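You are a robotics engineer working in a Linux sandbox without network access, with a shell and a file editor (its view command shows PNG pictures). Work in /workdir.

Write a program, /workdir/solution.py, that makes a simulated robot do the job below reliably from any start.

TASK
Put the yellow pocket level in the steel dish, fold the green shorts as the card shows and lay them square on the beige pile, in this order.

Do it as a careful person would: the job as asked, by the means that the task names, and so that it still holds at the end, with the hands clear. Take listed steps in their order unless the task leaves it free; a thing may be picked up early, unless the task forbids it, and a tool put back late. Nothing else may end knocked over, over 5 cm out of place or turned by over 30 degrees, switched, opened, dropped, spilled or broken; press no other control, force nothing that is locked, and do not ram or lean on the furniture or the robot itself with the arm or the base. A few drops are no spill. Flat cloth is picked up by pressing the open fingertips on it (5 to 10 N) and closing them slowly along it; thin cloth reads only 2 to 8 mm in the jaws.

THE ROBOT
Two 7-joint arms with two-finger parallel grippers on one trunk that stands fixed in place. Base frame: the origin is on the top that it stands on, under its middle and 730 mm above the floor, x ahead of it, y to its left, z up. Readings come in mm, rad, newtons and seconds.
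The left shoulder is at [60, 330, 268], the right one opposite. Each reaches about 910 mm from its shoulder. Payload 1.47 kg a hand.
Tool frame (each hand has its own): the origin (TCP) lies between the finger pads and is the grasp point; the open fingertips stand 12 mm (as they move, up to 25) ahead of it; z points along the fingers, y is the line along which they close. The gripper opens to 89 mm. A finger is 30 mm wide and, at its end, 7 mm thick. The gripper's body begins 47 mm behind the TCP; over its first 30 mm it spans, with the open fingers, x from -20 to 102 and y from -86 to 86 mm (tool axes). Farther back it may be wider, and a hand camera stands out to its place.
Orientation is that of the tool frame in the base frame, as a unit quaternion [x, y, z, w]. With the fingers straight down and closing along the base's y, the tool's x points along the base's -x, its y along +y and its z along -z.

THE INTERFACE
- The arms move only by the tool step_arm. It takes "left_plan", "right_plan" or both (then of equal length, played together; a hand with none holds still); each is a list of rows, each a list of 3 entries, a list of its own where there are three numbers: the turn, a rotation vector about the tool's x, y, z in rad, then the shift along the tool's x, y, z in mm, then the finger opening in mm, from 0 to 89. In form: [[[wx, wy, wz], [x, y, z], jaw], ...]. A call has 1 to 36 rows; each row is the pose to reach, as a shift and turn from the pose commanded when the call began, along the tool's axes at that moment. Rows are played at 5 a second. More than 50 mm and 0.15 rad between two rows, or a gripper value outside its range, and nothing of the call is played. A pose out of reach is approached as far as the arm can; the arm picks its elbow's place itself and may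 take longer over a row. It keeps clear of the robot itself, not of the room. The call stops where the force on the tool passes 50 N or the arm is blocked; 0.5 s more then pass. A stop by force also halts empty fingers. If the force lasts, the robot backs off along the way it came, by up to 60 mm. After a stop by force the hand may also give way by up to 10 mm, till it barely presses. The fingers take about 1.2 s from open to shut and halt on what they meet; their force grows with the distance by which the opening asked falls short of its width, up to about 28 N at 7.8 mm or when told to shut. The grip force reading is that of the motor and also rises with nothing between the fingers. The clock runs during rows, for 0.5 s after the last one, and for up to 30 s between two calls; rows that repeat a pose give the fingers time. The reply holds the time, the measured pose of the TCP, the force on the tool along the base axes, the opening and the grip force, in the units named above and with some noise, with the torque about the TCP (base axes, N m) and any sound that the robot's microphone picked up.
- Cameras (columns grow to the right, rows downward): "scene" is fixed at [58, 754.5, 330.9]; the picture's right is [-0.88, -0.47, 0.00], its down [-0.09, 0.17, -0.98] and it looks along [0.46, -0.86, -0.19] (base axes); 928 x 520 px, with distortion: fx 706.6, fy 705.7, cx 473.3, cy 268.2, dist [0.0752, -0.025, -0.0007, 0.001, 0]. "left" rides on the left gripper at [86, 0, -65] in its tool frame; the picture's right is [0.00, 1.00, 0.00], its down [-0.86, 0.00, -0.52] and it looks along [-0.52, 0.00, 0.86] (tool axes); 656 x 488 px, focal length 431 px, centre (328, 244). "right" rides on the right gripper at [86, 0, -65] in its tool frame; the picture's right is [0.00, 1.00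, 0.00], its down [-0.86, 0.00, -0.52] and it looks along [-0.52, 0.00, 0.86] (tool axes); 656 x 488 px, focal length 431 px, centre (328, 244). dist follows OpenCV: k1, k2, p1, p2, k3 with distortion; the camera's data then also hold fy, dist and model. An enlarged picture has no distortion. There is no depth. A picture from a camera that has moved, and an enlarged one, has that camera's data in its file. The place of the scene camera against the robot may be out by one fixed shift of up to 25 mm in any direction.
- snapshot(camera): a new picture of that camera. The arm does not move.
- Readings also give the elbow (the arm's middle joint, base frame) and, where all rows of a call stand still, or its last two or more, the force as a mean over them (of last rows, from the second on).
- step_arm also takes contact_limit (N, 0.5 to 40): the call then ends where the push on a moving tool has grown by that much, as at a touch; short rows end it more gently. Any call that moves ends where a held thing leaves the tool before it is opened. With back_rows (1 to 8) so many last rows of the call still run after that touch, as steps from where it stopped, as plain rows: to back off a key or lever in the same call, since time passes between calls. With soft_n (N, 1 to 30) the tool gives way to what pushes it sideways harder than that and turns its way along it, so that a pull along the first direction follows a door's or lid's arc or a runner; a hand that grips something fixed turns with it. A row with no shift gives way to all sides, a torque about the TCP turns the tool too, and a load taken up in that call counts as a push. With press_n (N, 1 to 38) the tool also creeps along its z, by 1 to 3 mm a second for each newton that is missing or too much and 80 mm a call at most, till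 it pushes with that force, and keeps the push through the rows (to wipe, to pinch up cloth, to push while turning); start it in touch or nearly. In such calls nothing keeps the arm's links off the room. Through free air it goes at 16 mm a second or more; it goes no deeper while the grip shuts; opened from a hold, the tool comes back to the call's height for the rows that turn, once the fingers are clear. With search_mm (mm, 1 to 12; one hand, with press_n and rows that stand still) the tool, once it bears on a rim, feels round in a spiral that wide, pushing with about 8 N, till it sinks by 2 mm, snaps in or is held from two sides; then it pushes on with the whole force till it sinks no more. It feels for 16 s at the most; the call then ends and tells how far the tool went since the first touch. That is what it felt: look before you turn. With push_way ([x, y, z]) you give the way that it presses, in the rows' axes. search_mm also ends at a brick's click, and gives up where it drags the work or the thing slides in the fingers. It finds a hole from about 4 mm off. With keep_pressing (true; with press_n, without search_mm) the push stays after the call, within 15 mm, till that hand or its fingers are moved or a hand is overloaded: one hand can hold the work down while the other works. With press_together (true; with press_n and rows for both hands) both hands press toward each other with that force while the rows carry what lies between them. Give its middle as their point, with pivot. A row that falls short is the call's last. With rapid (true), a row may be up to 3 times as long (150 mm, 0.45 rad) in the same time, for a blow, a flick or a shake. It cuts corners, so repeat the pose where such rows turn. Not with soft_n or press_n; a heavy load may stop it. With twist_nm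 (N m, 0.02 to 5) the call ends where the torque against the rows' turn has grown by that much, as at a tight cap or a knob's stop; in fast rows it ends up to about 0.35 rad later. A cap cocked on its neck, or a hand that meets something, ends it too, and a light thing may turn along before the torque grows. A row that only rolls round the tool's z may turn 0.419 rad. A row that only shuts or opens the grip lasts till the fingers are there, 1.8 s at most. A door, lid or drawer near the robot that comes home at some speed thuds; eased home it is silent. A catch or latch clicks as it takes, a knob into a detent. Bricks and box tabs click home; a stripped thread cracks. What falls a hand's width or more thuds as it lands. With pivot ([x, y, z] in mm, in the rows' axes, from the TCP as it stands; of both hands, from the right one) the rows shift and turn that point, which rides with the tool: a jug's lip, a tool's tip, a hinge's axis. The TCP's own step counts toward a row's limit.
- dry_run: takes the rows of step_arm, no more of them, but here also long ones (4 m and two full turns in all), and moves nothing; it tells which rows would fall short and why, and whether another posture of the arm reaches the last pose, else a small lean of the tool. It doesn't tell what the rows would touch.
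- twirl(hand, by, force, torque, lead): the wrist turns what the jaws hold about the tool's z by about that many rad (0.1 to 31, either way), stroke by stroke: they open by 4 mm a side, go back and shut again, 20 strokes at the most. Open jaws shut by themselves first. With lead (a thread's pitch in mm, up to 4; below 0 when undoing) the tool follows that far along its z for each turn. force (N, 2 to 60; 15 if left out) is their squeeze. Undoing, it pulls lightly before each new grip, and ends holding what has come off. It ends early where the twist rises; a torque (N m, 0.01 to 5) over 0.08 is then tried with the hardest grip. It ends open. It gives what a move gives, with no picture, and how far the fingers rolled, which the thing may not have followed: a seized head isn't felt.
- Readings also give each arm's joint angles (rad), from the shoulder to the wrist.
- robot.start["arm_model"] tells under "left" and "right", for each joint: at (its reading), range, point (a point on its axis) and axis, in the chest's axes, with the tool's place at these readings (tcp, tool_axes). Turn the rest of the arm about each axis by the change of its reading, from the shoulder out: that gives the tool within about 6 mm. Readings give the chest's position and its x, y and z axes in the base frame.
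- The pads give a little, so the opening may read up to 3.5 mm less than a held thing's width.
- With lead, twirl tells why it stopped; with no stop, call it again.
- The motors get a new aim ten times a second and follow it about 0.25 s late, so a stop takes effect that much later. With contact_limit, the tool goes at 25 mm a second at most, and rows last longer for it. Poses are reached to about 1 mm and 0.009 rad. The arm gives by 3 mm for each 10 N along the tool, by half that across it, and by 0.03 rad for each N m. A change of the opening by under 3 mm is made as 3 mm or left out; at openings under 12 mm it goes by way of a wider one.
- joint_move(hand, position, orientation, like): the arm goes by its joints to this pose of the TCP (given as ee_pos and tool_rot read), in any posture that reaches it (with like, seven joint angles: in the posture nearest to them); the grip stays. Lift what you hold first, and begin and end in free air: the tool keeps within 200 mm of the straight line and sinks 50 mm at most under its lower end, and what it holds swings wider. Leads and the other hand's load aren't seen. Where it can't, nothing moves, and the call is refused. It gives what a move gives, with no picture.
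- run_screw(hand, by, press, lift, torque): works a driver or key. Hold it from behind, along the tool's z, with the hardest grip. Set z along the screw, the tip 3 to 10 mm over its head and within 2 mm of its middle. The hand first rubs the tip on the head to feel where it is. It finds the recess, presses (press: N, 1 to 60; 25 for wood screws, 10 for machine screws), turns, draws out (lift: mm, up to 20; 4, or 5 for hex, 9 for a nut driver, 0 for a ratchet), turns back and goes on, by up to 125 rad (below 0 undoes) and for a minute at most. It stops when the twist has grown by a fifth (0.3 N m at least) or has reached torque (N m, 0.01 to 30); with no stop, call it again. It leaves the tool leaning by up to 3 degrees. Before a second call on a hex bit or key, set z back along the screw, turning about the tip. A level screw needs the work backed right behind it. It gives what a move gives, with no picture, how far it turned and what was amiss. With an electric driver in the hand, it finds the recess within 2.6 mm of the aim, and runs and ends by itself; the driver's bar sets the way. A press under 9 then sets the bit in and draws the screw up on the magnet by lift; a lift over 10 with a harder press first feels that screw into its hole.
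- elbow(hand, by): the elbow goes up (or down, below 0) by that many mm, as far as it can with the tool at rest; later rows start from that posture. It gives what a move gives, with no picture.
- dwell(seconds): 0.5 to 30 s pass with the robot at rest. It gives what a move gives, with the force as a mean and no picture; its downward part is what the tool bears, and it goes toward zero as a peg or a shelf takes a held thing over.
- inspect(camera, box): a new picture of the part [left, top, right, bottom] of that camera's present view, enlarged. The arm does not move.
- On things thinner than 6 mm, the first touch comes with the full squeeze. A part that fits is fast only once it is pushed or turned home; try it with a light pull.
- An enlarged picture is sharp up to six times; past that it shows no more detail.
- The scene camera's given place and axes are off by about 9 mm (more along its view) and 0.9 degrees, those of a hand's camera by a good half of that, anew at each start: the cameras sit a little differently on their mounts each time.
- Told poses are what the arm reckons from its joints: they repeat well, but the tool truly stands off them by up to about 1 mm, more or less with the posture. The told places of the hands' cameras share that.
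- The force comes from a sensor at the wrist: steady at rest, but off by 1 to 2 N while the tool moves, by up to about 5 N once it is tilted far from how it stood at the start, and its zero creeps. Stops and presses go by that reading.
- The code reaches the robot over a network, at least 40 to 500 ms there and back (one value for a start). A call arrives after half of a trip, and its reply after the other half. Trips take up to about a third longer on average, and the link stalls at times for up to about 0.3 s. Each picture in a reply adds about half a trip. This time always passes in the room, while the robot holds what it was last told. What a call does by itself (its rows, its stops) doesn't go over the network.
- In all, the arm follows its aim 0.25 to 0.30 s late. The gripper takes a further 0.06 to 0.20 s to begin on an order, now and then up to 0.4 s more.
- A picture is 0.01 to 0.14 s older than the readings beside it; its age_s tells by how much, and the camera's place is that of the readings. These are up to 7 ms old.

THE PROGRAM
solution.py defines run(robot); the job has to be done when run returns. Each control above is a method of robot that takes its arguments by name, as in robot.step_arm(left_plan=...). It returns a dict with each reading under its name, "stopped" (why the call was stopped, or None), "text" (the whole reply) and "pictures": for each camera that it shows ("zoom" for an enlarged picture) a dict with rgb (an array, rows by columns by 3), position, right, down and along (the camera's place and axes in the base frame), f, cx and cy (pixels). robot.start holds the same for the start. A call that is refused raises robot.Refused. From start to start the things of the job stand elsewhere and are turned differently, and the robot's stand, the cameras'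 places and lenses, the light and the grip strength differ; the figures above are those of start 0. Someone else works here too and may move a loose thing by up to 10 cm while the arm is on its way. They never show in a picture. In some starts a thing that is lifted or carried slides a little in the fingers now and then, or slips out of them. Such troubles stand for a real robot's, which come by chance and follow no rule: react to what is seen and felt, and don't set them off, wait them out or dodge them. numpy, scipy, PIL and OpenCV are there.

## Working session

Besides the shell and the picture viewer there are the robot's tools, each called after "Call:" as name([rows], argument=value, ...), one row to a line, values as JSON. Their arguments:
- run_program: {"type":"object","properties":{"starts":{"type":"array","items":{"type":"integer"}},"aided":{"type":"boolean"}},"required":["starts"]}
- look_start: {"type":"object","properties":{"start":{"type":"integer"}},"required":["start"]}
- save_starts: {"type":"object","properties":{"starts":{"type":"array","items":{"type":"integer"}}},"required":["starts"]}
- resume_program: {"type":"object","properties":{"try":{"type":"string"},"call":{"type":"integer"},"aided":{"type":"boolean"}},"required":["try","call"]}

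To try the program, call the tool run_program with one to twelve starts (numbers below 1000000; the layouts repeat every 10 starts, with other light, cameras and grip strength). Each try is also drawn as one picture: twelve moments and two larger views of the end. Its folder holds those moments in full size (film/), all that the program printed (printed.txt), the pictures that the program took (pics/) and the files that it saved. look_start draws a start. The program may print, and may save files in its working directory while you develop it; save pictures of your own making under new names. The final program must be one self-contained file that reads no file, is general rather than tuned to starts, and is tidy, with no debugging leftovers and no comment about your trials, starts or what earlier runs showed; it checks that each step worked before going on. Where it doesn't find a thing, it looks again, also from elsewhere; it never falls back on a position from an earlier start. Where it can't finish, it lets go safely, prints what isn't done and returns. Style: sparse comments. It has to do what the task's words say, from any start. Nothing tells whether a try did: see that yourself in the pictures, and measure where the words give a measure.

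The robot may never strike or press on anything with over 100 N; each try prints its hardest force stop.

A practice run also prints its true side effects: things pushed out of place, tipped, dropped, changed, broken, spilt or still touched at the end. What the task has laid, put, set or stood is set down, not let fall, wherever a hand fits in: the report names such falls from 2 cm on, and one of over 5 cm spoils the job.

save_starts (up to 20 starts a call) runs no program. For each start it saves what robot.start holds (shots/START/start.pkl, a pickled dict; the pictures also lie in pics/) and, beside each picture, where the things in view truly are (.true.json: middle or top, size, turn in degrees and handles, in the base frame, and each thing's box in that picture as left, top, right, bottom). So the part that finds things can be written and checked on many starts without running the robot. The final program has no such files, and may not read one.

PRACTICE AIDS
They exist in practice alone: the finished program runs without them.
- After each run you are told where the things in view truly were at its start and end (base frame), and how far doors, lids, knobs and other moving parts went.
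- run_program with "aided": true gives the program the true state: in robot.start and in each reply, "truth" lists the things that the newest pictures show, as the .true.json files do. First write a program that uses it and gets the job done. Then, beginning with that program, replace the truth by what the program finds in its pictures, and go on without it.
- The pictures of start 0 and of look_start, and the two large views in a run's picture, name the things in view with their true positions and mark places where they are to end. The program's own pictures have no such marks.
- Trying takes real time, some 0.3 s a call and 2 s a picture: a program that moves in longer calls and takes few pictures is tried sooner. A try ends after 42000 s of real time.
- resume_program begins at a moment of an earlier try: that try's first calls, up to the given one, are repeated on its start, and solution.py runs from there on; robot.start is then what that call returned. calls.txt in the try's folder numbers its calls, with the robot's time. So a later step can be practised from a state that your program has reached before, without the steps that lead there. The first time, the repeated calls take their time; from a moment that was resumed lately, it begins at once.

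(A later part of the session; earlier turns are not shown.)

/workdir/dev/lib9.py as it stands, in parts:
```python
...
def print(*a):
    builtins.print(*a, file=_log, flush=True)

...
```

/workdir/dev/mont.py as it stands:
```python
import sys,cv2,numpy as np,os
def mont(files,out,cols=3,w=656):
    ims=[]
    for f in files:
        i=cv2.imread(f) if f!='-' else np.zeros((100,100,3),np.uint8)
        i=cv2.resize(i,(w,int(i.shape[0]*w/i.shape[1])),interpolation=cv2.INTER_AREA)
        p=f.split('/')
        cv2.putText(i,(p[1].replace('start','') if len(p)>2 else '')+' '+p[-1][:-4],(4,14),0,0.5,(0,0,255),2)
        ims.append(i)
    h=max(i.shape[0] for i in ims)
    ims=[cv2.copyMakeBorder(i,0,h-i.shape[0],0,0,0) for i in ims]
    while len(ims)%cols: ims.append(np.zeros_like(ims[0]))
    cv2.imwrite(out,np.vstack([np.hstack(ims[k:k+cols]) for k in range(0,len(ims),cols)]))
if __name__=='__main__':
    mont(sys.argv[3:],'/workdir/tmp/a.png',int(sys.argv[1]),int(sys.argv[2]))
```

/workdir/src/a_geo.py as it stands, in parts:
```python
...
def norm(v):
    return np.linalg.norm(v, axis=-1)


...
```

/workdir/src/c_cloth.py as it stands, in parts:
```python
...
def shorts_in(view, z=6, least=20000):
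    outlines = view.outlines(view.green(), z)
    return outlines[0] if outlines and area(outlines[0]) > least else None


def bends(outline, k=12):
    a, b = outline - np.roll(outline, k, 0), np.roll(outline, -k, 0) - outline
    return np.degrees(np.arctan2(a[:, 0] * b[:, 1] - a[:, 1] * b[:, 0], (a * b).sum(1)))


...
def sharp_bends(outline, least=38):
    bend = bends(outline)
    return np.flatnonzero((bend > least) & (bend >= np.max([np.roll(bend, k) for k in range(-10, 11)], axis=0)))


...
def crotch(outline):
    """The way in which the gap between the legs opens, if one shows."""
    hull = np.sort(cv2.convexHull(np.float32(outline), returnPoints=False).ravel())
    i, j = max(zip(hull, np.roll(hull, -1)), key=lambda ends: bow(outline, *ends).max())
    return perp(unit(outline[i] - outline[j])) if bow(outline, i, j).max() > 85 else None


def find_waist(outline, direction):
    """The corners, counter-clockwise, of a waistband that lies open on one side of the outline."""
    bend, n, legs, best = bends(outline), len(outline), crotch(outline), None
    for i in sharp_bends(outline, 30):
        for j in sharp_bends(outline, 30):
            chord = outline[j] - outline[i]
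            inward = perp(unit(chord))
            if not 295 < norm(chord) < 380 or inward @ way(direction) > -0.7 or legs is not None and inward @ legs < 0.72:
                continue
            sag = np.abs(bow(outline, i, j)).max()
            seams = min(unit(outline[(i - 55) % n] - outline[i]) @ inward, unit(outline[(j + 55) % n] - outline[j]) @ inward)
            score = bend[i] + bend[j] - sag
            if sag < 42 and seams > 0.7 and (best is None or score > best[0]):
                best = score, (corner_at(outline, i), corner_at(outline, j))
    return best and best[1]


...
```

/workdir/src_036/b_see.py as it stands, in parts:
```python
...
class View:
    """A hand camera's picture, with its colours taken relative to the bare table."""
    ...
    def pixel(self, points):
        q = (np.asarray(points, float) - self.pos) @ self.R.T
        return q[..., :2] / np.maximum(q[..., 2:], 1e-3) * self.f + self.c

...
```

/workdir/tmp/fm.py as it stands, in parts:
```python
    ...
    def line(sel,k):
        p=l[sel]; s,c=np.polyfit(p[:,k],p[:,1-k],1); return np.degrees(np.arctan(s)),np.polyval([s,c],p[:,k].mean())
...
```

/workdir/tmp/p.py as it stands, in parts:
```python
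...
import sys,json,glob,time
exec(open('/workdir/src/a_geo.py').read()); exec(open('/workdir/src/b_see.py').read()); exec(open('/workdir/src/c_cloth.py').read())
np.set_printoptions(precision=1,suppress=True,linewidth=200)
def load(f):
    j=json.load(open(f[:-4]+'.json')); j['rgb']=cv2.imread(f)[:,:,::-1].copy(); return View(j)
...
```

View /workdir/tmp/a.png

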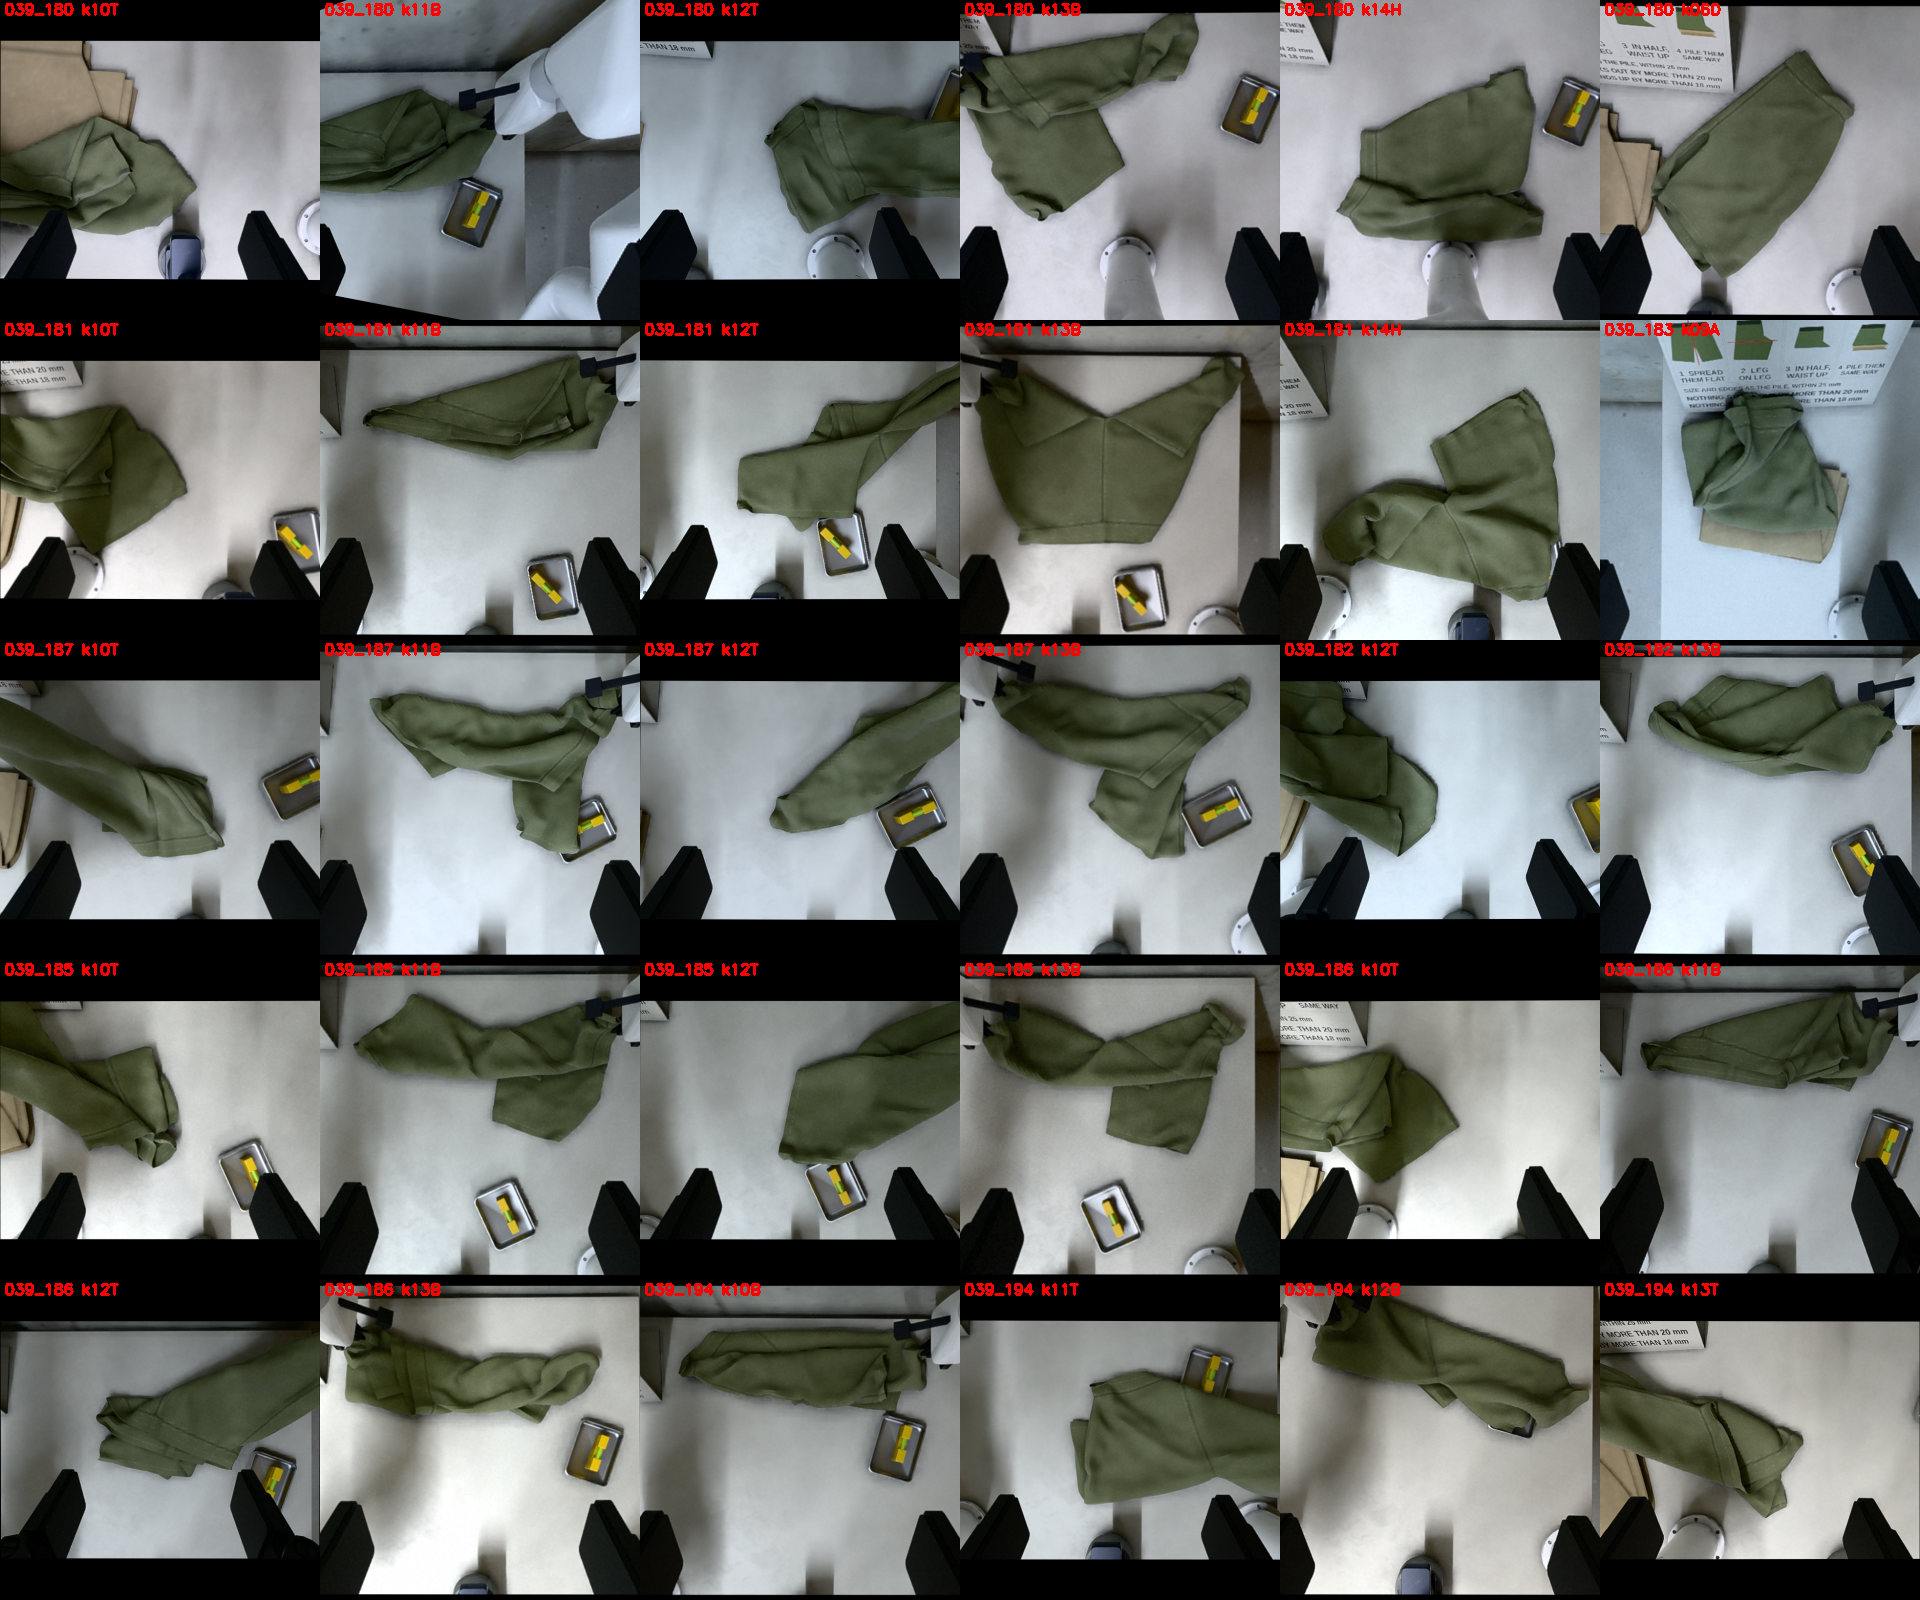

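```bash
cd /workdir; python3 - <<'E'
import json,glob
for f in sorted(glob.glob('shots/18[01]/pics/*true.json')+glob.glob('shots/18[01]/*true.json'))[:6]:
    for t in json.load(open(f)) if isinstance(json.load(open(f)),list) else json.load(open(f)).get('things',[]):
        if 'beige' in t['name'] or 'pile' in t['name'] or 'green' in t['name']: print(f[-22:],t)
E
cat > tmp/t2.py <<'E'
exec(open('/workdir/tmp/p.py').read())
for f in sys.argv[1:]:
    im=cv2.imread(f); n=im.shape[0]
    v=View(dict(rgb=im[:,:,::-1],right=[0,-1,0],down=[-1,0,0],along=[0,0,-1],position=np.array([0,0,1100.]),f=1000,cx=n/2,cy=n/2))
    o=shorts_in(v,0)
    c=crotch(o); print(f, c, [find_waist(o,a) is not None for a in (0,-35,35,180)])
    b=bends(o); print([(*o[i].round(),round(b[i])) for i in sharp_bends(o,30)])
E
python3 tmp/t2.py runs/039_start181/k13B.png runs/039_start184/k05C.png | sed 's/np.float64//g'; grep -A12 "== k13B" runs/039_start181/log.txt | cut -c1-200;  grep -B8 "== k13B" runs/039_start181/log.txt | cut -c1-200
```

```text
ics/000_left.true.json {'name': 'green work shorts', 'centre': [326.0, -117.0, 27.0], 'corners': [[470.0, -197.0, 4.0], [436.0, -12.0, 2.0], [212.0, -33.0, 65.0], [275.0, -252.0, 11.0]], 'top_z': 97.0, 'own_corners': [[300.0, -87.0, 1.0], [252.0, -182.0, 1.0], [446.0, -187.0, 2.0], [377.0, -58.0, 1.0]], 'lies_open': 0.24, 'neck': [436.0, -36.0, 1.0], 'box': [0, 0, 373, 203]}
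ics/000_left.true.json {'name': 'folded beige shorts', 'centre': [345.0, 255.0, 24.0], 'size': [317.0, 278.0, 16.0], 'yaw': -95.0, 'tilt': 0, 'foot_top_z': [16.0, 32.0], 'box': [493, 0, 656, 214]}
ics/000_left.true.json {'name': 'folded beige shorts', 'centre': [325.0, 249.0, 8.0], 'size': [317.0, 278.0, 16.0], 'yaw': -97.0, 'tilt': 0, 'foot_top_z': [-3.0, 18.0], 'box': [480, 0, 621, 196]}
cs/000_right.true.json {'name': 'green work shorts', 'centre': [326.0, -117.0, 27.0], 'corners': [[470.0, -197.0, 4.0], [436.0, -12.0, 2.0], [212.0, -33.0, 65.0], [275.0, -252.0, 11.0]], 'top_z': 97.0, 'own_corners': [[300.0, -87.0, 1.0], [252.0, -182.0, 1.0], [446.0, -187.0, 2.0], [377.0, -58.0, 1.0]], 'lies_open': 0.24, 'neck': [436.0, -36.0, 1.0]}
cs/000_right.true.json {'name': 'folded beige shorts', 'centre': [345.0, 255.0, 24.0], 'size': [317.0, 278.0, 16.0], 'yaw': -95.0, 'tilt': 0, 'foot_top_z': [16.0, 32.0]}
cs/000_right.true.json {'name': 'folded beige shorts', 'centre': [325.0, 249.0, 8.0], 'size': [317.0, 278.0, 16.0], 'yaw': -97.0, 'tilt': 0, 'foot_top_z': [-3.0, 18.0]}
cs/000_scene.true.json {'name': 'green work shorts', 'centre': [326.0, -117.0, 27.0], 'corners': [[470.0, -197.0, 4.0], [436.0, -12.0, 2.0], [212.0, -33.0, 65.0], [275.0, -252.0, 11.0]], 'top_z': 97.0, 'own_corners': [[300.0, -87.0, 1.0], [252.0, -182.0, 1.0], [446.0, -187.0, 2.0], [377.0, -58.0, 1.0]], 'lies_open': 0.24, 'neck': [436.0, -36.0, 1.0], 'box': [446, 257, 612, 361]}
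cs/000_scene.true.json {'name': 'folded beige shorts', 'centre': [345.0, 255.0, 24.0], 'size': [317.0, 278.0, 16.0], 'yaw': -95.0, 'tilt': 0, 'foot_top_z': [16.0, 32.0], 'box': [321, 390, 619, 537]}
cs/000_scene.true.json {'name': 'folded beige shorts', 'centre': [325.0, 249.0, 8.0], 'size': [317.0, 278.0, 16.0], 'yaw': -97.0, 'tilt': 0, 'foot_top_z': [-3.0, 18.0], 'box': [608, 439, 627, 537]}
ics/000_left.true.json {'name': 'green work shorts', 'centre': [303.0, 218.0, 27.0], 'corners': [[460.0, 167.0, 4.0], [391.0, 342.0, 2.0], [174.0, 279.0, 65.0], [279.0, 76.0, 11.0]], 'top_z': 97.0, 'own_corners': [[271.0, 243.0, 1.0], [242.0, 140.0, 1.0], [433.0, 172.0, 2.0], [341.0, 286.0, 1.0]], 'lies_open': 0.24, 'neck': [395.0, 318.0, 1.0], 'box': [70, 0, 424, 183]}
cs/000_right.true.json {'name': 'green work shorts', 'centre': [303.0, 218.0, 27.0], 'corners': [[460.0, 167.0, 4.0], [391.0, 342.0, 2.0], [174.0, 279.0, 65.0], [279.0, 76.0, 11.0]], 'top_z': 97.0, 'own_corners': [[271.0, 243.0, 1.0], [242.0, 140.0, 1.0], [433.0, 172.0, 2.0], [341.0, 286.0, 1.0]], 'lies_open': 0.24, 'neck': [395.0, 318.0, 1.0]}
cs/000_scene.true.json {'name': 'green work shorts', 'centre': [303.0, 218.0, 27.0], 'corners': [[460.0, 167.0, 4.0], [391.0, 342.0, 2.0], [174.0, 279.0, 65.0], [279.0, 76.0, 11.0]], 'top_z': 97.0, 'own_corners': [[271.0, 243.0, 1.0], [242.0, 140.0, 1.0], [433.0, 172.0, 2.0], [341.0, 286.0, 1.0]], 'lies_open': 0.24, 'neck': [395.0, 318.0, 1.0], 'box': [360, 189, 494, 288]}
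runs/039_start181/k13B.png [1.  0.1] [False, False, False, False]
[((239.0), (220.0), 61), ((226.0), (296.0), 89), ((170.0), (327.0), 59), ((-144.0), (223.0), 97), ((-138.0), (-67.0), 42), ((238.0), (-280.0), 79), ((275.0), (-222.0), 50)]
runs/039_start184/k05C.png [-1.   0.1] [False, False, False, False]
[((286.0), (149.0), 63), ((-146.0), (300.0), 79), ((-172.0), (85.0), 71), ((-178.0), (3.0), 85), ((-222.0), (-235.0), 87), ((-59.0), (-268.0), 37), ((235.0), (-230.0), 111)]
== k13B t=432.4 real=8724 area 152201
      T green work s centre=[469,-74,9] own_corners=[[620,-365,2],[584,173,72],[261,106,1],[336,-152,1]] top_z=77 lies_open=0.62
   q ('r', [36, -35, 0, 158, 0, 57, 6])
   corner right [ 264.8 -179.3] -> [ 261.9 -182.1] 124
   touch t=439.8 real=8884 | l [586, 168, 73] g5.2 F[0.3, 0.4, -0.4] | r [281, -160, 27] g54.0 F[0.1, -1.1, 5.6]
   pinched t=444.0 real=9004 | l [586, 168, 73] g5.2 F[0.1, 0.3, -0.6] | r [284, -158, 30] g9.6 F[2.9, 0.0, 8.4]
   place [110. 105.] -8 cost 1.2
   carried t=447.9 real=9099 | l [398, 290, 540] g5.2 F[-0.3, -0.3, -1.4] | r [339, -152, 535] g8.8 F[-0.2, 1.1, -1.7]
   carried t=449.0 real=9121 | l [402, 306, 539] g5.2 F[-0.2, -1.1, -1.7] | r [334, -169, 540] g8.8 F[0.1, 1.0, -1.5]
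      T green work s centre=[360,20,346] own_corners=[[403,-99,48],[401,312,539],[301,-16,309],[305,-153,449]] top_z=544 lies_open=0.22
   carried t=451.4 real=9173 | l [589, 279, 488] g5.2 F[-0.5, -0.5, -1.6] | r [521, -196, 488] g8.8 F[-0.7, 1.4, -1.3]
   carried t=455.5 real=9258 | l [209, 272, 91] g5.2 F[-0.1, 0.6, -0.4] | r [159, -82, 92] g8.8 F[0.3, -0.3, -0.2]
   q ('l', [64, -24, 2, 89, -28, 100, 58])
   touch t=411.8 real=8212 | l [235, 53, 23] g54.4 F[0.7, 1.4, 5.4] | r [495, -401, 301] g4.4 F[-0.3, 0.5, -1.2]
   pinched t=416.5 real=8340 | l [236, 50, 28] g7.6 F[0.3, -0.7, 8.2] | r [495, -401, 301] g4.4 F[-0.2, 0.4, -1.1]
   place [590. -75.] 0 cost 0.0
   carried t=420.2 real=8435 | l [298, 165, 516] g5.2 F[-0.2, 0.0, -1.5] | r [295, -314, 520] g4.4 F[0.0, 0.2, -1.2]
      T green work s centre=[298,-72,281] own_corners=[[296,-337,493],[296,171,515],[343,101,77],[398,-184,111]] top_z=522 lies_open=0.15
   carried t=421.8 real=8472 | l [204, 150, 500] g5.2 F[0.4, 0.3, -2.0] | r [204, -300, 500] g4.4 F[-0.2, 0.3, -1.3]
   carried t=425.9 real=8574 | l [586, 168, 72] g5.2 F[0.1, 0.5, -0.6] | r [590, -318, 76] g4.4 F[0.0, -0.2, 0.1]
   q ('r', [48, -31, 2, 107, -23, 84, 48])
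== k13B t=432.4 real=8724 area 152201
```

```bash
cd /workdir; cat > tmp/t5.py <<'E'
exec(open('/workdir/tmp/p.py').read())
src=open('/workdir/src/c_cloth.py').read()
old=find_waist
ns=dict(globals()); exec(src.replace('295 < norm(chord) < 380','275 < norm(chord) < 405'),ns); new=ns['find_waist']
out=[]; n=0; k=0
for f in sorted(glob.glob('/workdir/runs/03[1-9]_start*/k*[ABHC].png')):
    im=cv2.imread(f); m=im.shape[0]
    v=View(dict(rgb=im[:,:,::-1],right=[0,-1,0],down=[-1,0,0],along=[0,0,-1],position=np.array([0,0,1100.]),f=1000,cx=m/2,cy=m/2))
    o=shorts_in(v,0)
    if o is None: continue
    a=next(filter(None,(old(o,d) for d in (0,-35,35,180))),None); b=next(filter(None,(new(o,d) for d in (0,-35,35,180))),None)
    n+=1; k+=a is not None
    if (a is None)!=(b is None) or a and norm(a[0].point-b[0].point)+norm(a[1].point-b[1].point)>5:
        for w,col in ((a,(255,0,0)),(b,(0,0,255))):
            if w: cv2.line(im,*[tuple(v.pixel([*c.point,0]).round().astype(int).tolist()) for c in w],col,4)
        cv2.putText(im,f[14:].replace('_start',' ')+' %.0f'%norm(b[0].point-b[1].point),(5,40),0,1.1,(0,0,255),3); out.append(cv2.resize(im,(320,320)))
print(n,k,len(out))
while len(out)%6: out.append(out[0]*0)
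cv2.imwrite('/workdir/tmp/a.png',np.vstack([np.hstack(out[i:i+6]) for i in range(0,len(out),6)]))
E
python3 tmp/t5.py
```

```text
207 71 11
```

View /workdir/tmp/a.png

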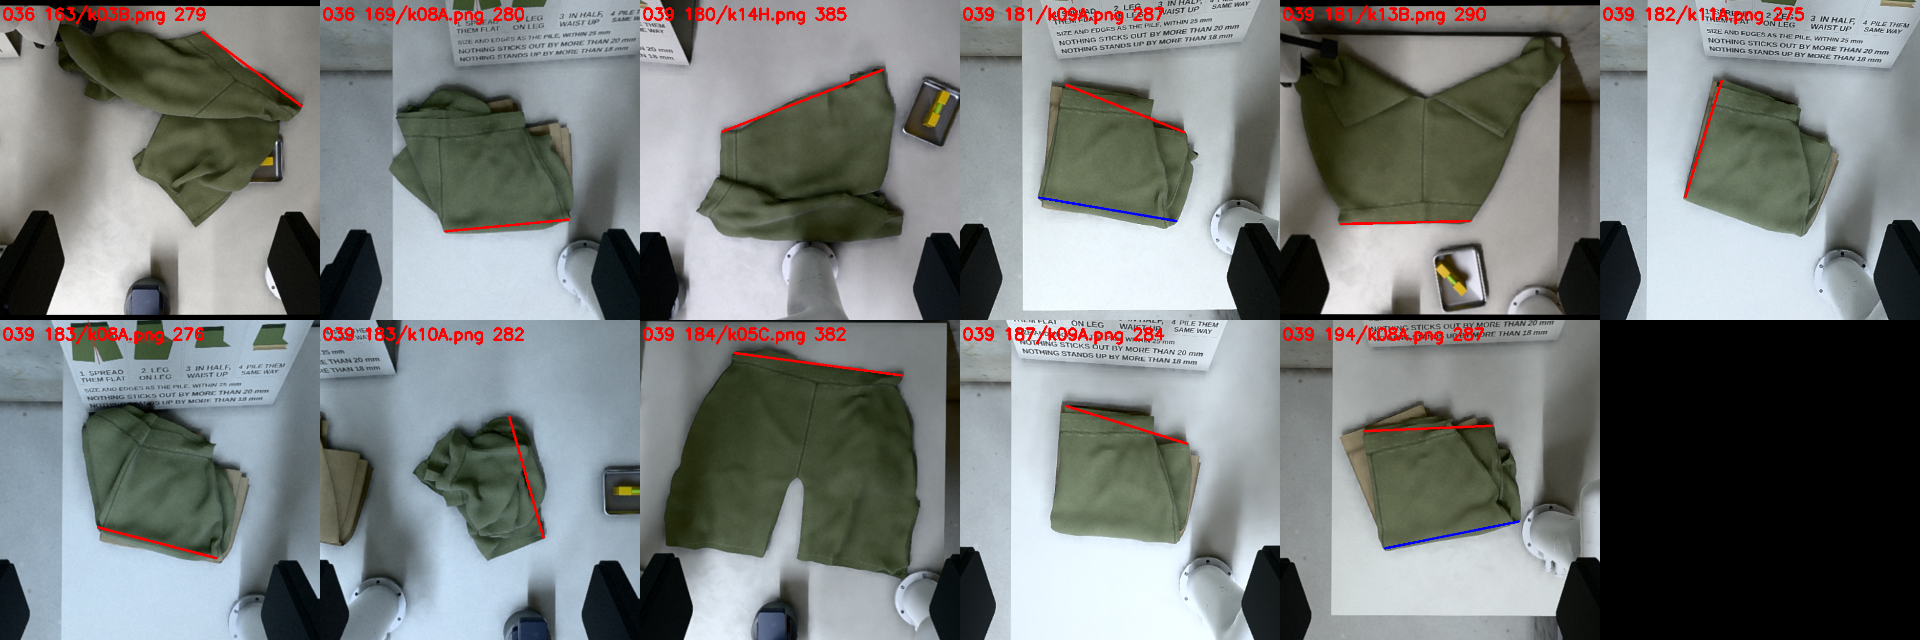

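```bash
cd /workdir; for s in 181 185 186 187 194 196 182; do echo "## $s"; awk '/nipped/{f=1} f{print}' runs/039_start$s/log.txt | grep "T green\|^==\|nipped\|pinched" | cut -c1-175 | sed 's/T green work s//' | head -12; done; python3 dev/mont.py 4 480 $(for s in 181 185 186 187; do ls runs/039_start$s/pics/*scene.png | tail -4; done)
```

```text
## 181
   nipped 15 t=345.2 real=6492 | l [327, 551, 71] g4.0 F[-0.4, 0.2, 0.1]
       centre=[274,509,227] own_corners=[[292,465,6],[215,458,83],[263,490,532],[202,411,224]] top_z=547 lies_open=0.14
== k10T t=359.8 real=6861 area 87701
       centre=[319,371,53] own_corners=[[242,95,2],[278,255,32],[374,502,273],[259,351,57]] top_z=286 lies_open=0.35
   pinched t=371.3 real=7115 | l [381, 527, 300] g3.6 F[-0.4, -0.3, -1.3] | r [260, 112, 28] g4.8 F[-0.1, 0.2, 9.4]
       centre=[279,-50,366] own_corners=[[278,-291,490],[263,-146,408],[279,182,497],[225,-69,372]] top_z=519 lies_open=0.26
== k11B t=388.6 real=7609 area 74855
       centre=[529,-51,14] own_corners=[[576,-294,49],[509,-189,37],[500,248,36],[482,-78,57]] top_z=78 lies_open=0.32
== k12T t=403.9 real=8018 area 76417
       centre=[358,-190,53] own_corners=[[508,-419,274],[219,66,22],[264,-16,16],[357,-169,23]] top_z=303 lies_open=0.31
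   pinched t=416.5 real=8340 | l [236, 50, 28] g7.6 F[0.3, -0.7, 8.2] | r [495, -401, 301] g4.4 F[-0.2, 0.4, -1.1]
       centre=[298,-72,281] own_corners=[[296,-337,493],[296,171,515],[343,101,77],[398,-184,111]] top_z=522 lies_open=0.15
## 185
   nipped 10 t=365.6 real=7089 | l [422, 433, 66] g0.0 F[-0.3, -0.4, 0.8]
   nipped 5 t=371.8 real=7309 | l [424, 434, 66] g2.8 F[1.7, 1.6, 7.6]
       centre=[370,390,184] own_corners=[[393,357,537],[418,388,8],[474,464,73],[440,359,131]] top_z=544 lies_open=0.11
== k10T t=385.3 real=7658 area 77224
       centre=[374,233,51] own_corners=[[471,428,278],[298,107,2],[260,67,67],[241,251,5]] top_z=284 lies_open=0.31
   pinched t=396.7 real=7946 | l [468, 452, 300] g2.4 F[-0.4, -0.5, -0.7] | r [243, 73, 27] g8.0 F[-0.7, 1.6, 8.1]
       centre=[304,-140,338] own_corners=[[306,129,498],[360,-282,69],[309,-299,546],[299,-184,231]] top_z=546 lies_open=0.22
== k11B t=414.1 real=8381 area 101676
       centre=[544,-142,16] own_corners=[[575,210,27],[400,-219,3],[594,-308,103],[488,-183,20]] top_z=103 lies_open=0.43
== k12T t=430.4 real=8759 area 92484
       centre=[434,-244,79] own_corners=[[260,21,24],[434,-182,2],[490,-364,328],[473,-339,1]] top_z=328 lies_open=0.33
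   pinched t=447.0 real=9173 | l [266, 0, 28] g6.4 F[-1.0, 0.4, 8.4] | r [498, -395, 302] g4.4 F[-0.1, 0.4, -1.4]
## 186
   nipped 20 t=399.6 real=6703 | l [307, 564, 76] g0.0 F[-0.5, 0.3, 0.1]
   nipped 15 t=424.1 real=7435 | l [307, 565, 71] g0.0 F[-0.2, 0.3, -0.1]
   nipped 10 t=439.2 real=7923 | l [307, 565, 67] g3.6 F[-0.2, -0.2, 1.1]
       centre=[244,532,230] own_corners=[[249,457,14],[202,496,74],[240,495,535],[190,436,236]] top_z=548 lies_open=0.13
== k10T t=454.4 real=8247 area 77272
       centre=[341,410,56] own_corners=[[290,136,2],[304,276,21],[361,528,278],[278,403,63]] top_z=288 lies_open=0.33
   pinched t=468.1 real=8510 | l [365, 567, 300] g3.6 F[-0.3, -0.3, -1.3] | r [307, 158, 28] g10.0 F[0.0, 1.2, 8.0]
       centre=[281,-26,366] own_corners=[[284,-285,473],[256,-139,415],[282,170,502],[211,-25,358]] top_z=511 lies_open=0.26
== k11B t=487.8 real=8971 area 77523
       centre=[546,-24,17] own_corners=[[575,-286,31],[514,-176,42],[493,258,22],[481,-30,54]] top_z=71 lies_open=0.33
== k12T t=502.9 real=9280 area 90178
       centre=[480,-132,54] own_corners=[[605,-407,261],[380,108,17],[471,120,16],[362,-172,22]] top_z=297 lies_open=0.34
## 187
   nipped 10 t=350.1 real=7118 | l [361, 407, 67] g3.1 F[-0.8, 0.1, 0.3]
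       centre=[302,368,186] own_corners=[[304,348,537],[352,381,46],[260,294,134],[240,303,105]] top_z=548 lies_open=0.12
== k10T t=363.4 real=7445 area 79937
       centre=[332,143,57] own_corners=[[469,399,278],[233,-18,2],[213,-54,65],[251,179,2]] top_z=288 lies_open=0.28
   pinched t=373.9 real=7699 | l [469, 422, 301] g2.9 F[-0.3, -0.3, -1.1] | r [208, -43, 27] g7.5 F[-1.0, 2.0, 9.1]
       centre=[300,-118,317] own_corners=[[298,175,496],[360,-247,36],[327,-274,522],[264,-178,234]] top_z=528 lies_open=0.18
== k11B t=389.9 real=8128 area 95407
       centre=[511,-110,18] own_corners=[[613,216,27],[348,-217,18],[618,-279,83],[422,-168,22]] top_z=88 lies_open=0.37
== k12T t=404.7 real=8484 area 65258
       centre=[488,-194,75] own_corners=[[320,75,14],[444,-84,1],[603,-296,296],[516,-331,8]] top_z=306 lies_open=0.25
   pinched t=416.2 real=8756 | l [336, 52, 27] g9.6 F[-0.6, -1.3, 9.3] | r [583, -329, 298] g5.2 F[-0.1, 0.0, -1.3]
       centre=[265,-23,337] own_corners=[[303,276,511],[271,-155,39],[268,-204,522],[212,-72,253]] top_z=528 lies_open=0.18
## 194
   nipped 20 t=294.8 real=5988 | l [281, 570, 76] g4.8 F[-0.6, 0.0, 0.1]
       centre=[240,507,250] own_corners=[[303,468,35],[215,387,113],[253,488,538],[299,553,228]] top_z=555 lies_open=0.13
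== k09T t=307.8 real=6312 area 83663
       centre=[371,447,62] own_corners=[[293,248,6],[285,319,22],[391,551,278],[415,536,10]] top_z=295 lies_open=0.35
   pinched t=319.8 real=6723 | l [395, 573, 300] g4.4 F[-0.2, -0.5, -1.0] | r [318, 221, 29] g5.6 F[-1.1, 0.9, 8.0]
       centre=[297,-28,384] own_corners=[[323,-276,446],[234,-158,417],[298,172,496],[280,28,240]] top_z=514 lies_open=0.24
== k10B t=337.4 real=7224 area 78030
       centre=[564,-23,16] own_corners=[[606,-271,2],[505,-171,45],[551,250,40],[487,20,7]] top_z=62 lies_open=0.33
== k11T t=352.5 real=7624 area 102911
       centre=[249,-182,52] own_corners=[[217,-474,250],[298,73,8],[372,36,22],[246,-237,2]] top_z=287 lies_open=0.43
   pinched t=364.2 real=7947 | l [285, 57, 28] g4.1 F[-1.2, -1.1, 8.3] | r [199, -418, 302] g3.2 F[-0.2, 0.8, -1.0]
       centre=[232,54,359] own_corners=[[164,-266,468],[286,260,494],[318,249,419],[213,2,182]] top_z=509 lies_open=0.26
## 196
   nipped 15 t=346.6 real=7170 | l [302, 578, 72] g4.2 F[-1.0, 0.4, 0.9]
       centre=[236,530,227] own_corners=[[269,488,28],[181,473,79],[235,520,535],[173,446,221]] top_z=547 lies_open=0.14
== k10T t=360.5 real=7522 area 86317
       centre=[321,403,53] own_corners=[[282,141,7],[320,271,24],[365,542,276],[286,379,27]] top_z=287 lies_open=0.36
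   pinched t=373.1 real=7876 | l [366, 567, 300] g3.4 F[-0.7, 0.0, -0.6] | r [284, 151, 29] g7.6 F[-0.4, 1.8, 7.7]
       centre=[299,-20,368] own_corners=[[297,-234,491],[315,-133,406],[297,213,500],[273,-54,354]] top_z=523 lies_open=0.29
== k11B t=390.9 real=8373 area 77919
       centre=[544,-20,16] own_corners=[[588,-243,47],[550,-167,30],[518,278,47],[517,-53,26]] top_z=79 lies_open=0.33
== k12T t=404.5 real=8722 area 85704
       centre=[482,-166,58] own_corners=[[586,-391,272],[352,-57,6],[505,86,13],[357,-215,9]] top_z=305 lies_open=0.33
   pinched t=417.0 real=9084 | l [518, 62, 31] g6.5 F[-1.5, 0.1, 7.5] | r [587, -395, 300] g4.6 F[-0.1, 0.3, -1.4]
       centre=[267,87,337] own_corners=[[222,-193,492],[292,254,61],[285,309,503],[230,140,221]] top_z=525 lies_open=0.15
## 182
   nipped 15 t=422.9 real=7933 | l [428, 458, 72] g3.5 F[-0.4, 0.1, 1.6]
       centre=[362,438,243] own_corners=[[373,373,34],[335,378,87],[358,427,543],[401,315,257]] top_z=556 lies_open=0.13
== k12T t=437.4 real=8273 area 82734
       centre=[393,292,61] own_corners=[[288,92,2],[330,167,12],[467,400,284],[536,286,18]] top_z=296 lies_open=0.33
   pinched t=454.6 real=8690 | l [470, 406, 300] g3.5 F[-0.1, -0.9, -0.8] | r [267, 88, 29] g2.4 F[1.2, 0.9, 8.2]
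       centre=[296,-107,354] own_corners=[[287,-372,417],[353,-238,369],[295,105,503],[391,-43,245]] top_z=516 lies_open=0.29
== k13B t=471.9 real=9106 area 84934
       centre=[561,-104,16] own_corners=[[559,-381,6],[594,-260,18],[613,122,13],[603,-55,4]] top_z=60 lies_open=0.35
```

View /workdir/tmp/a.png

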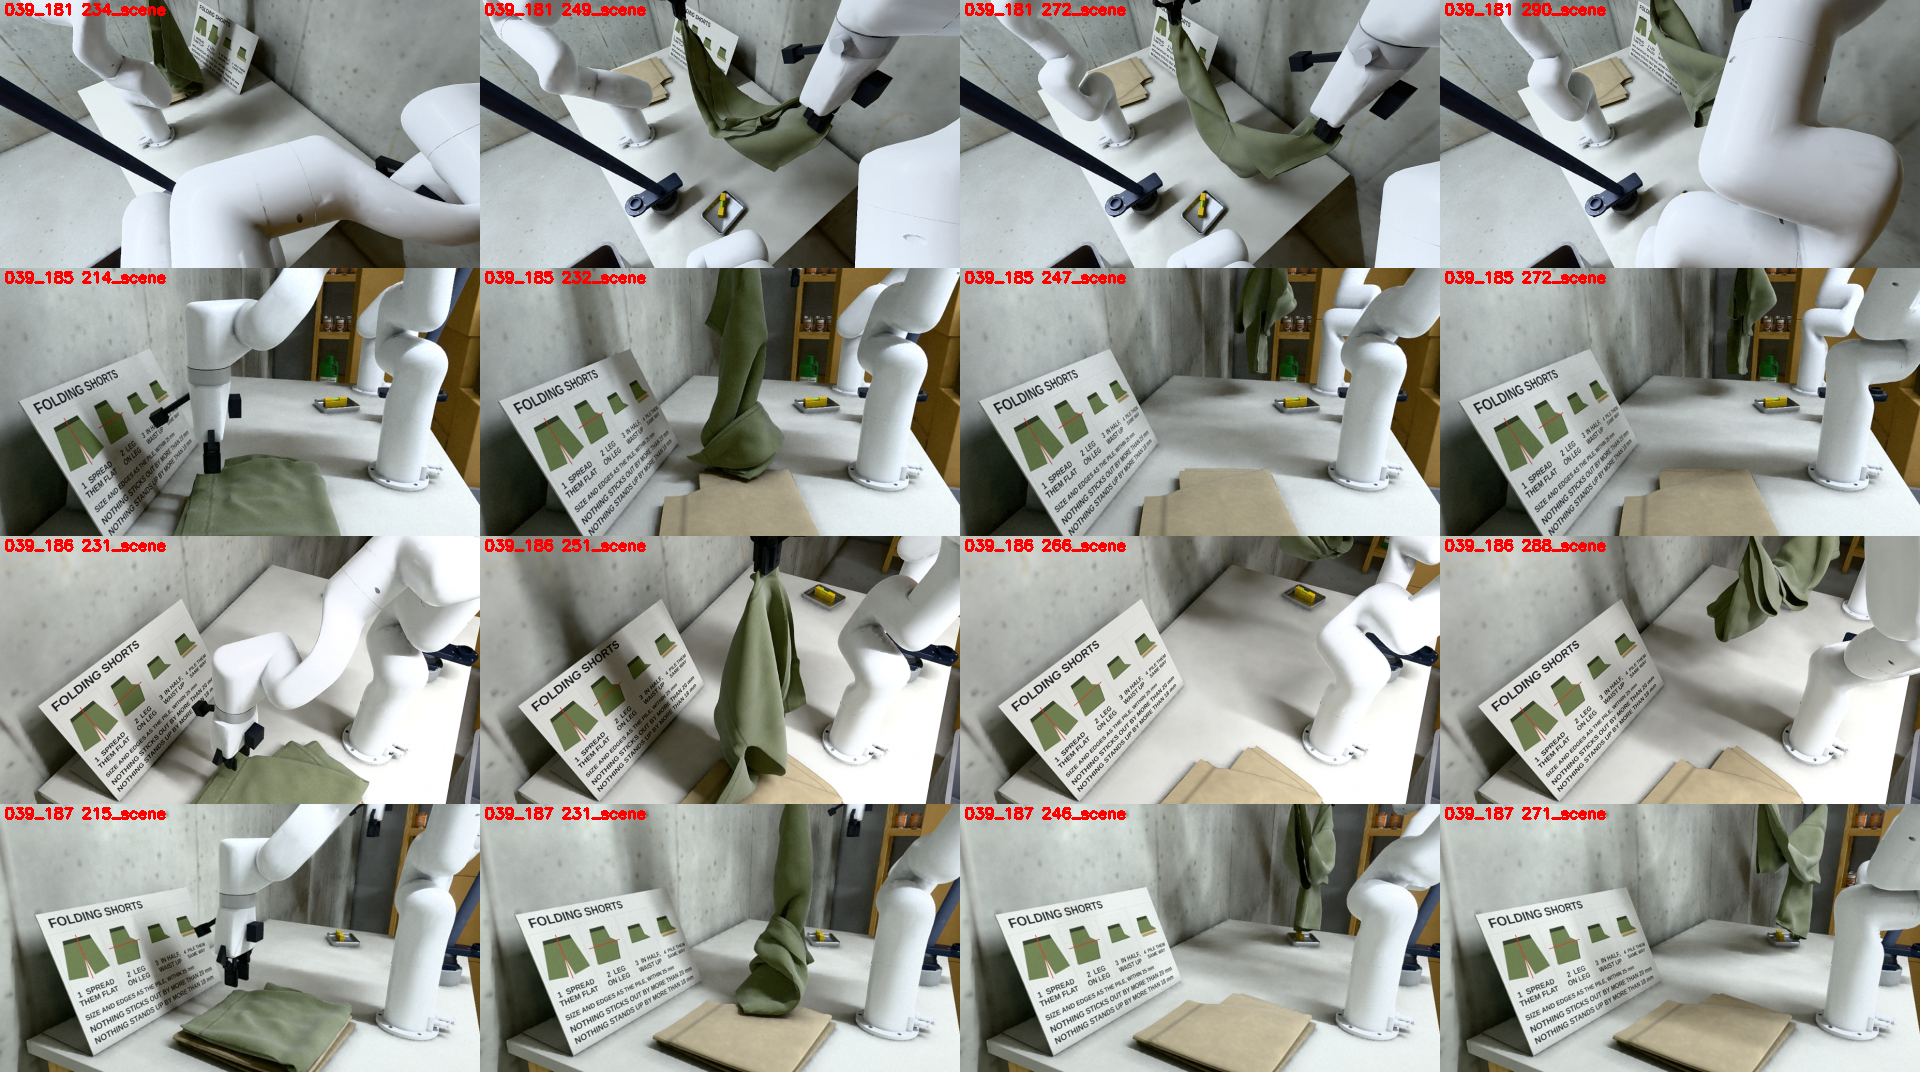

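```bash
cd /workdir; cat > tmp/cardmove.py <<'E'
import cv2,glob,sys,numpy as np
for d in sys.argv[1:]:
    fs=sorted(glob.glob(d+'/pics/*scene.png')); a=cv2.imread(fs[0],0)
    sift=cv2.SIFT_create(); ka,da=sift.detectAndCompute(a,None); out=[]
    for f in fs[1:]:
        b=cv2.imread(f,0); kb,db=sift.detectAndCompute(b,None)
        m=[x for x,y in cv2.BFMatcher().knnMatch(da,db,k=2) if x.distance<0.6*y.distance]
        P=np.array([ka[x.queryIdx].pt for x in m]); D=np.array([kb[x.trainIdx].pt for x in m])-P
        n=np.linalg.norm(D,axis=1); mv=(n>1.2)&(n<70)
        out.append('%s:%d/%d(%.0f)'%(f[-13:-10],mv.sum(),len(n),np.median(n[mv]) if mv.sum()>40 else 0))
    print(d[-3:],' '.join(out))
E
python3 tmp/cardmove.py runs/039_start18[2357] runs/039_start189; ls runs/039_start187/pics/*.png | sed 's/.*\///' | tr '\n' ' '
```

```text
182 119:11/574(0) 140:22/677(0) 163:15/695(0) 194:10/589(0) 217:10/266(0) 219:8/564(0) 234:14/542(0) 237:9/628(0) 240:9/597(0) 243:15/590(0) 246:9/318(0) 249:6/490(0) 265:14/503(0) 280:9/671(0)
183 079:17/625(0) 098:23/717(0) 123:26/738(0) 156:19/626(0) 180:16/249(0) 212:20/496(0) 233:220/331(21) 267:372/484(21)
185 078:31/572(0) 098:23/589(0) 124:25/559(0) 158:30/489(0) 182:18/361(0) 184:27/476(0) 199:20/441(0) 202:21/526(0) 205:21/508(0) 208:21/476(0) 211:27/416(0) 214:27/422(0) 232:42/539(7) 247:29/563(0) 272:35/563(0)
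187 079:26/576(0) 101:27/655(0) 126:25/644(0) 159:25/557(0) 183:11/384(0) 185:19/541(0) 200:18/515(0) 203:20/586(0) 206:19/573(0) 209:25/552(0) 212:22/401(0) 215:20/508(0) 231:16/627(0) 246:13/604(0) 271:23/555(0)
189 079:12/248(0) 099:9/80(0) 135:14/264(0) 161:11/317(0) 190:13/291(0) 225:15/296(0) 248:9/144(0) 250:11/291(0) 265:11/212(0) 268:15/299(0) 271:11/300(0) 274:13/301(0) 277:15/264(0) 280:10/228(0)
000_left.png 000_right.png 000_scene.png 006_right.png 010_left.png 012_left.png 015_left.png 017_left.png 021_right.png 024_right.png 026_right.png 031_right.png 046_right.png 049_left.png 056_right.png 065_left.png 070_left.png 079_scene.png 087_right.png 091_right.png 101_scene.png 109_left.png 115_right.png 116_left.png 126_scene.png 134_left.png 148_left.png 159_scene.png 167_left.png 169_left.png 183_scene.png 185_scene.png 194_left.png 200_scene.png 203_scene.png 206_scene.png 209_scene.png 212_scene.png 215_scene.png 218_left.png 221_left.png 223_left.png 231_scene.png 235_right.png 239_right.png 246_scene.png 252_left.png 260_left.png 264_left.png 271_scene.png 277_right.png 
```

```bash
cd /workdir; tail -14 runs/039_start187/log.txt | cut -c1-200; grep survey runs/039_start18*/log.txt | cut -c1-140; ls runs/039_start187/film; python3 dev/mont.py 3 640 runs/039_start187/pics/271_scene.png runs/039_start187/pics/277_right.png $(ls runs/039_start187/film/* | tail -3)
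```

```text
   touch t=410.8 real=8617 | l [336, 55, 24] g54.1 F[0.1, 0.3, 4.3] | r [583, -329, 298] g5.2 F[-0.2, 0.1, -1.1]
   touch t=412.0 real=8647 | l [335, 53, 24] g54.3 F[-2.0, -0.4, 7.8] | r [583, -329, 298] g5.2 F[-0.1, 0.0, -1.3]
   pinched t=416.2 real=8756 | l [336, 52, 27] g9.6 F[-0.6, -1.3, 9.3] | r [583, -329, 298] g5.2 F[-0.1, 0.0, -1.3]
   place [560. -15.] -8 cost 3.0
   carried t=420.2 real=8854 | l [302, 262, 517] g7.3 F[-0.1, -0.6, -1.2] | r [235, -210, 520] g4.7 F[0.0, 0.4, -1.5]
      T green work s centre=[265,-23,337] own_corners=[[303,276,511],[271,-155,39],[268,-204,522],[212,-72,253]] top_z=528 lies_open=0.18
   carried t=421.7 real=8891 | l [210, 261, 501] g7.3 F[-0.4, -0.6, -0.9] | r [148, -184, 500] g4.7 F[0.2, 0.1, -1.4]
   carried t=425.8 real=8996 | l [592, 227, 74] g7.3 F[-0.3, 0.2, 0.1] | r [523, -260, 73] g4.7 F[-0.2, -0.5, 0.2]
   q ('r', [62, -21, 2, 98, -27, 89, 61])
== k13B t=432.2 real=9155 area 110399
      T green work s centre=[498,-52,13] own_corners=[[593,241,68],[239,-153,1],[637,-286,5],[399,-96,10]] top_z=79 lies_open=0.44
      T folded beige centre=[310,507,24] yaw=-94
      T folded beige centre=[289,500,8] yaw=-97
END enough
runs/039_start180/log.txt:survey (608,145,-4.0) (408,-598,155.0) (226,423,-3.6) (279,-397,145.4) [ 334.9 -125.8]
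runs/039_start181/log.txt:survey (536,530,5.5) (144,-174,10.0) (113,771,-4.3) (379,-76,138.0) [314.2 213.5]
runs/039_start182/log.txt:survey (615,413,-4.0) (282,-328,25.0) (236,685,-14.1) (353,-135,85.7) [352.1  56.2]
runs/039_start183/log.txt:survey (609,476,2.5) (324,-242,90.0) (239,685,-7.9) (231,-84,154.1) [302.8  66.9]
runs/039_start184/log.txt:survey (560,507,2.5) (384,-228,165.0) (30,685,22.6) (244,-137,55.4) [307.6 203.6]
runs/039_start185/log.txt:survey (638,446,-0.5) (186,-120,25.0) (183,651,17.8) (415,-171,72.7) [338.6  53.6]
runs/039_start186/log.txt:survey (564,530,-2.0) (330,-276,160.0) (86,762,-7.8) (276,-71,36.5) [305.8  67.3]
runs/039_start187/log.txt:survey (628,505,-4.0) (340,-250,115.0) (192,673,-3.9) (202,-197,13.1) [375.9 172. ]
runs/039_start188/log.txt:survey (613,187,-0.5) (398,-302,0.0) (238,461,0.2) (146,-159,45.2) [341.9 -18. ]
runs/039_start189/log.txt:survey (620,387,4.0) (322,-280,10.0) (155,638,10.0) (72,-179,143.7) [330.5  49.6]
00_0s.png
01_26s.png
02_61s.png
03_87s.png
04_107s.png
05_148s.png
06_192s.png
07_264s.png
08_289s.png
09_303s.png
10_401s.png
11_436s.png
```

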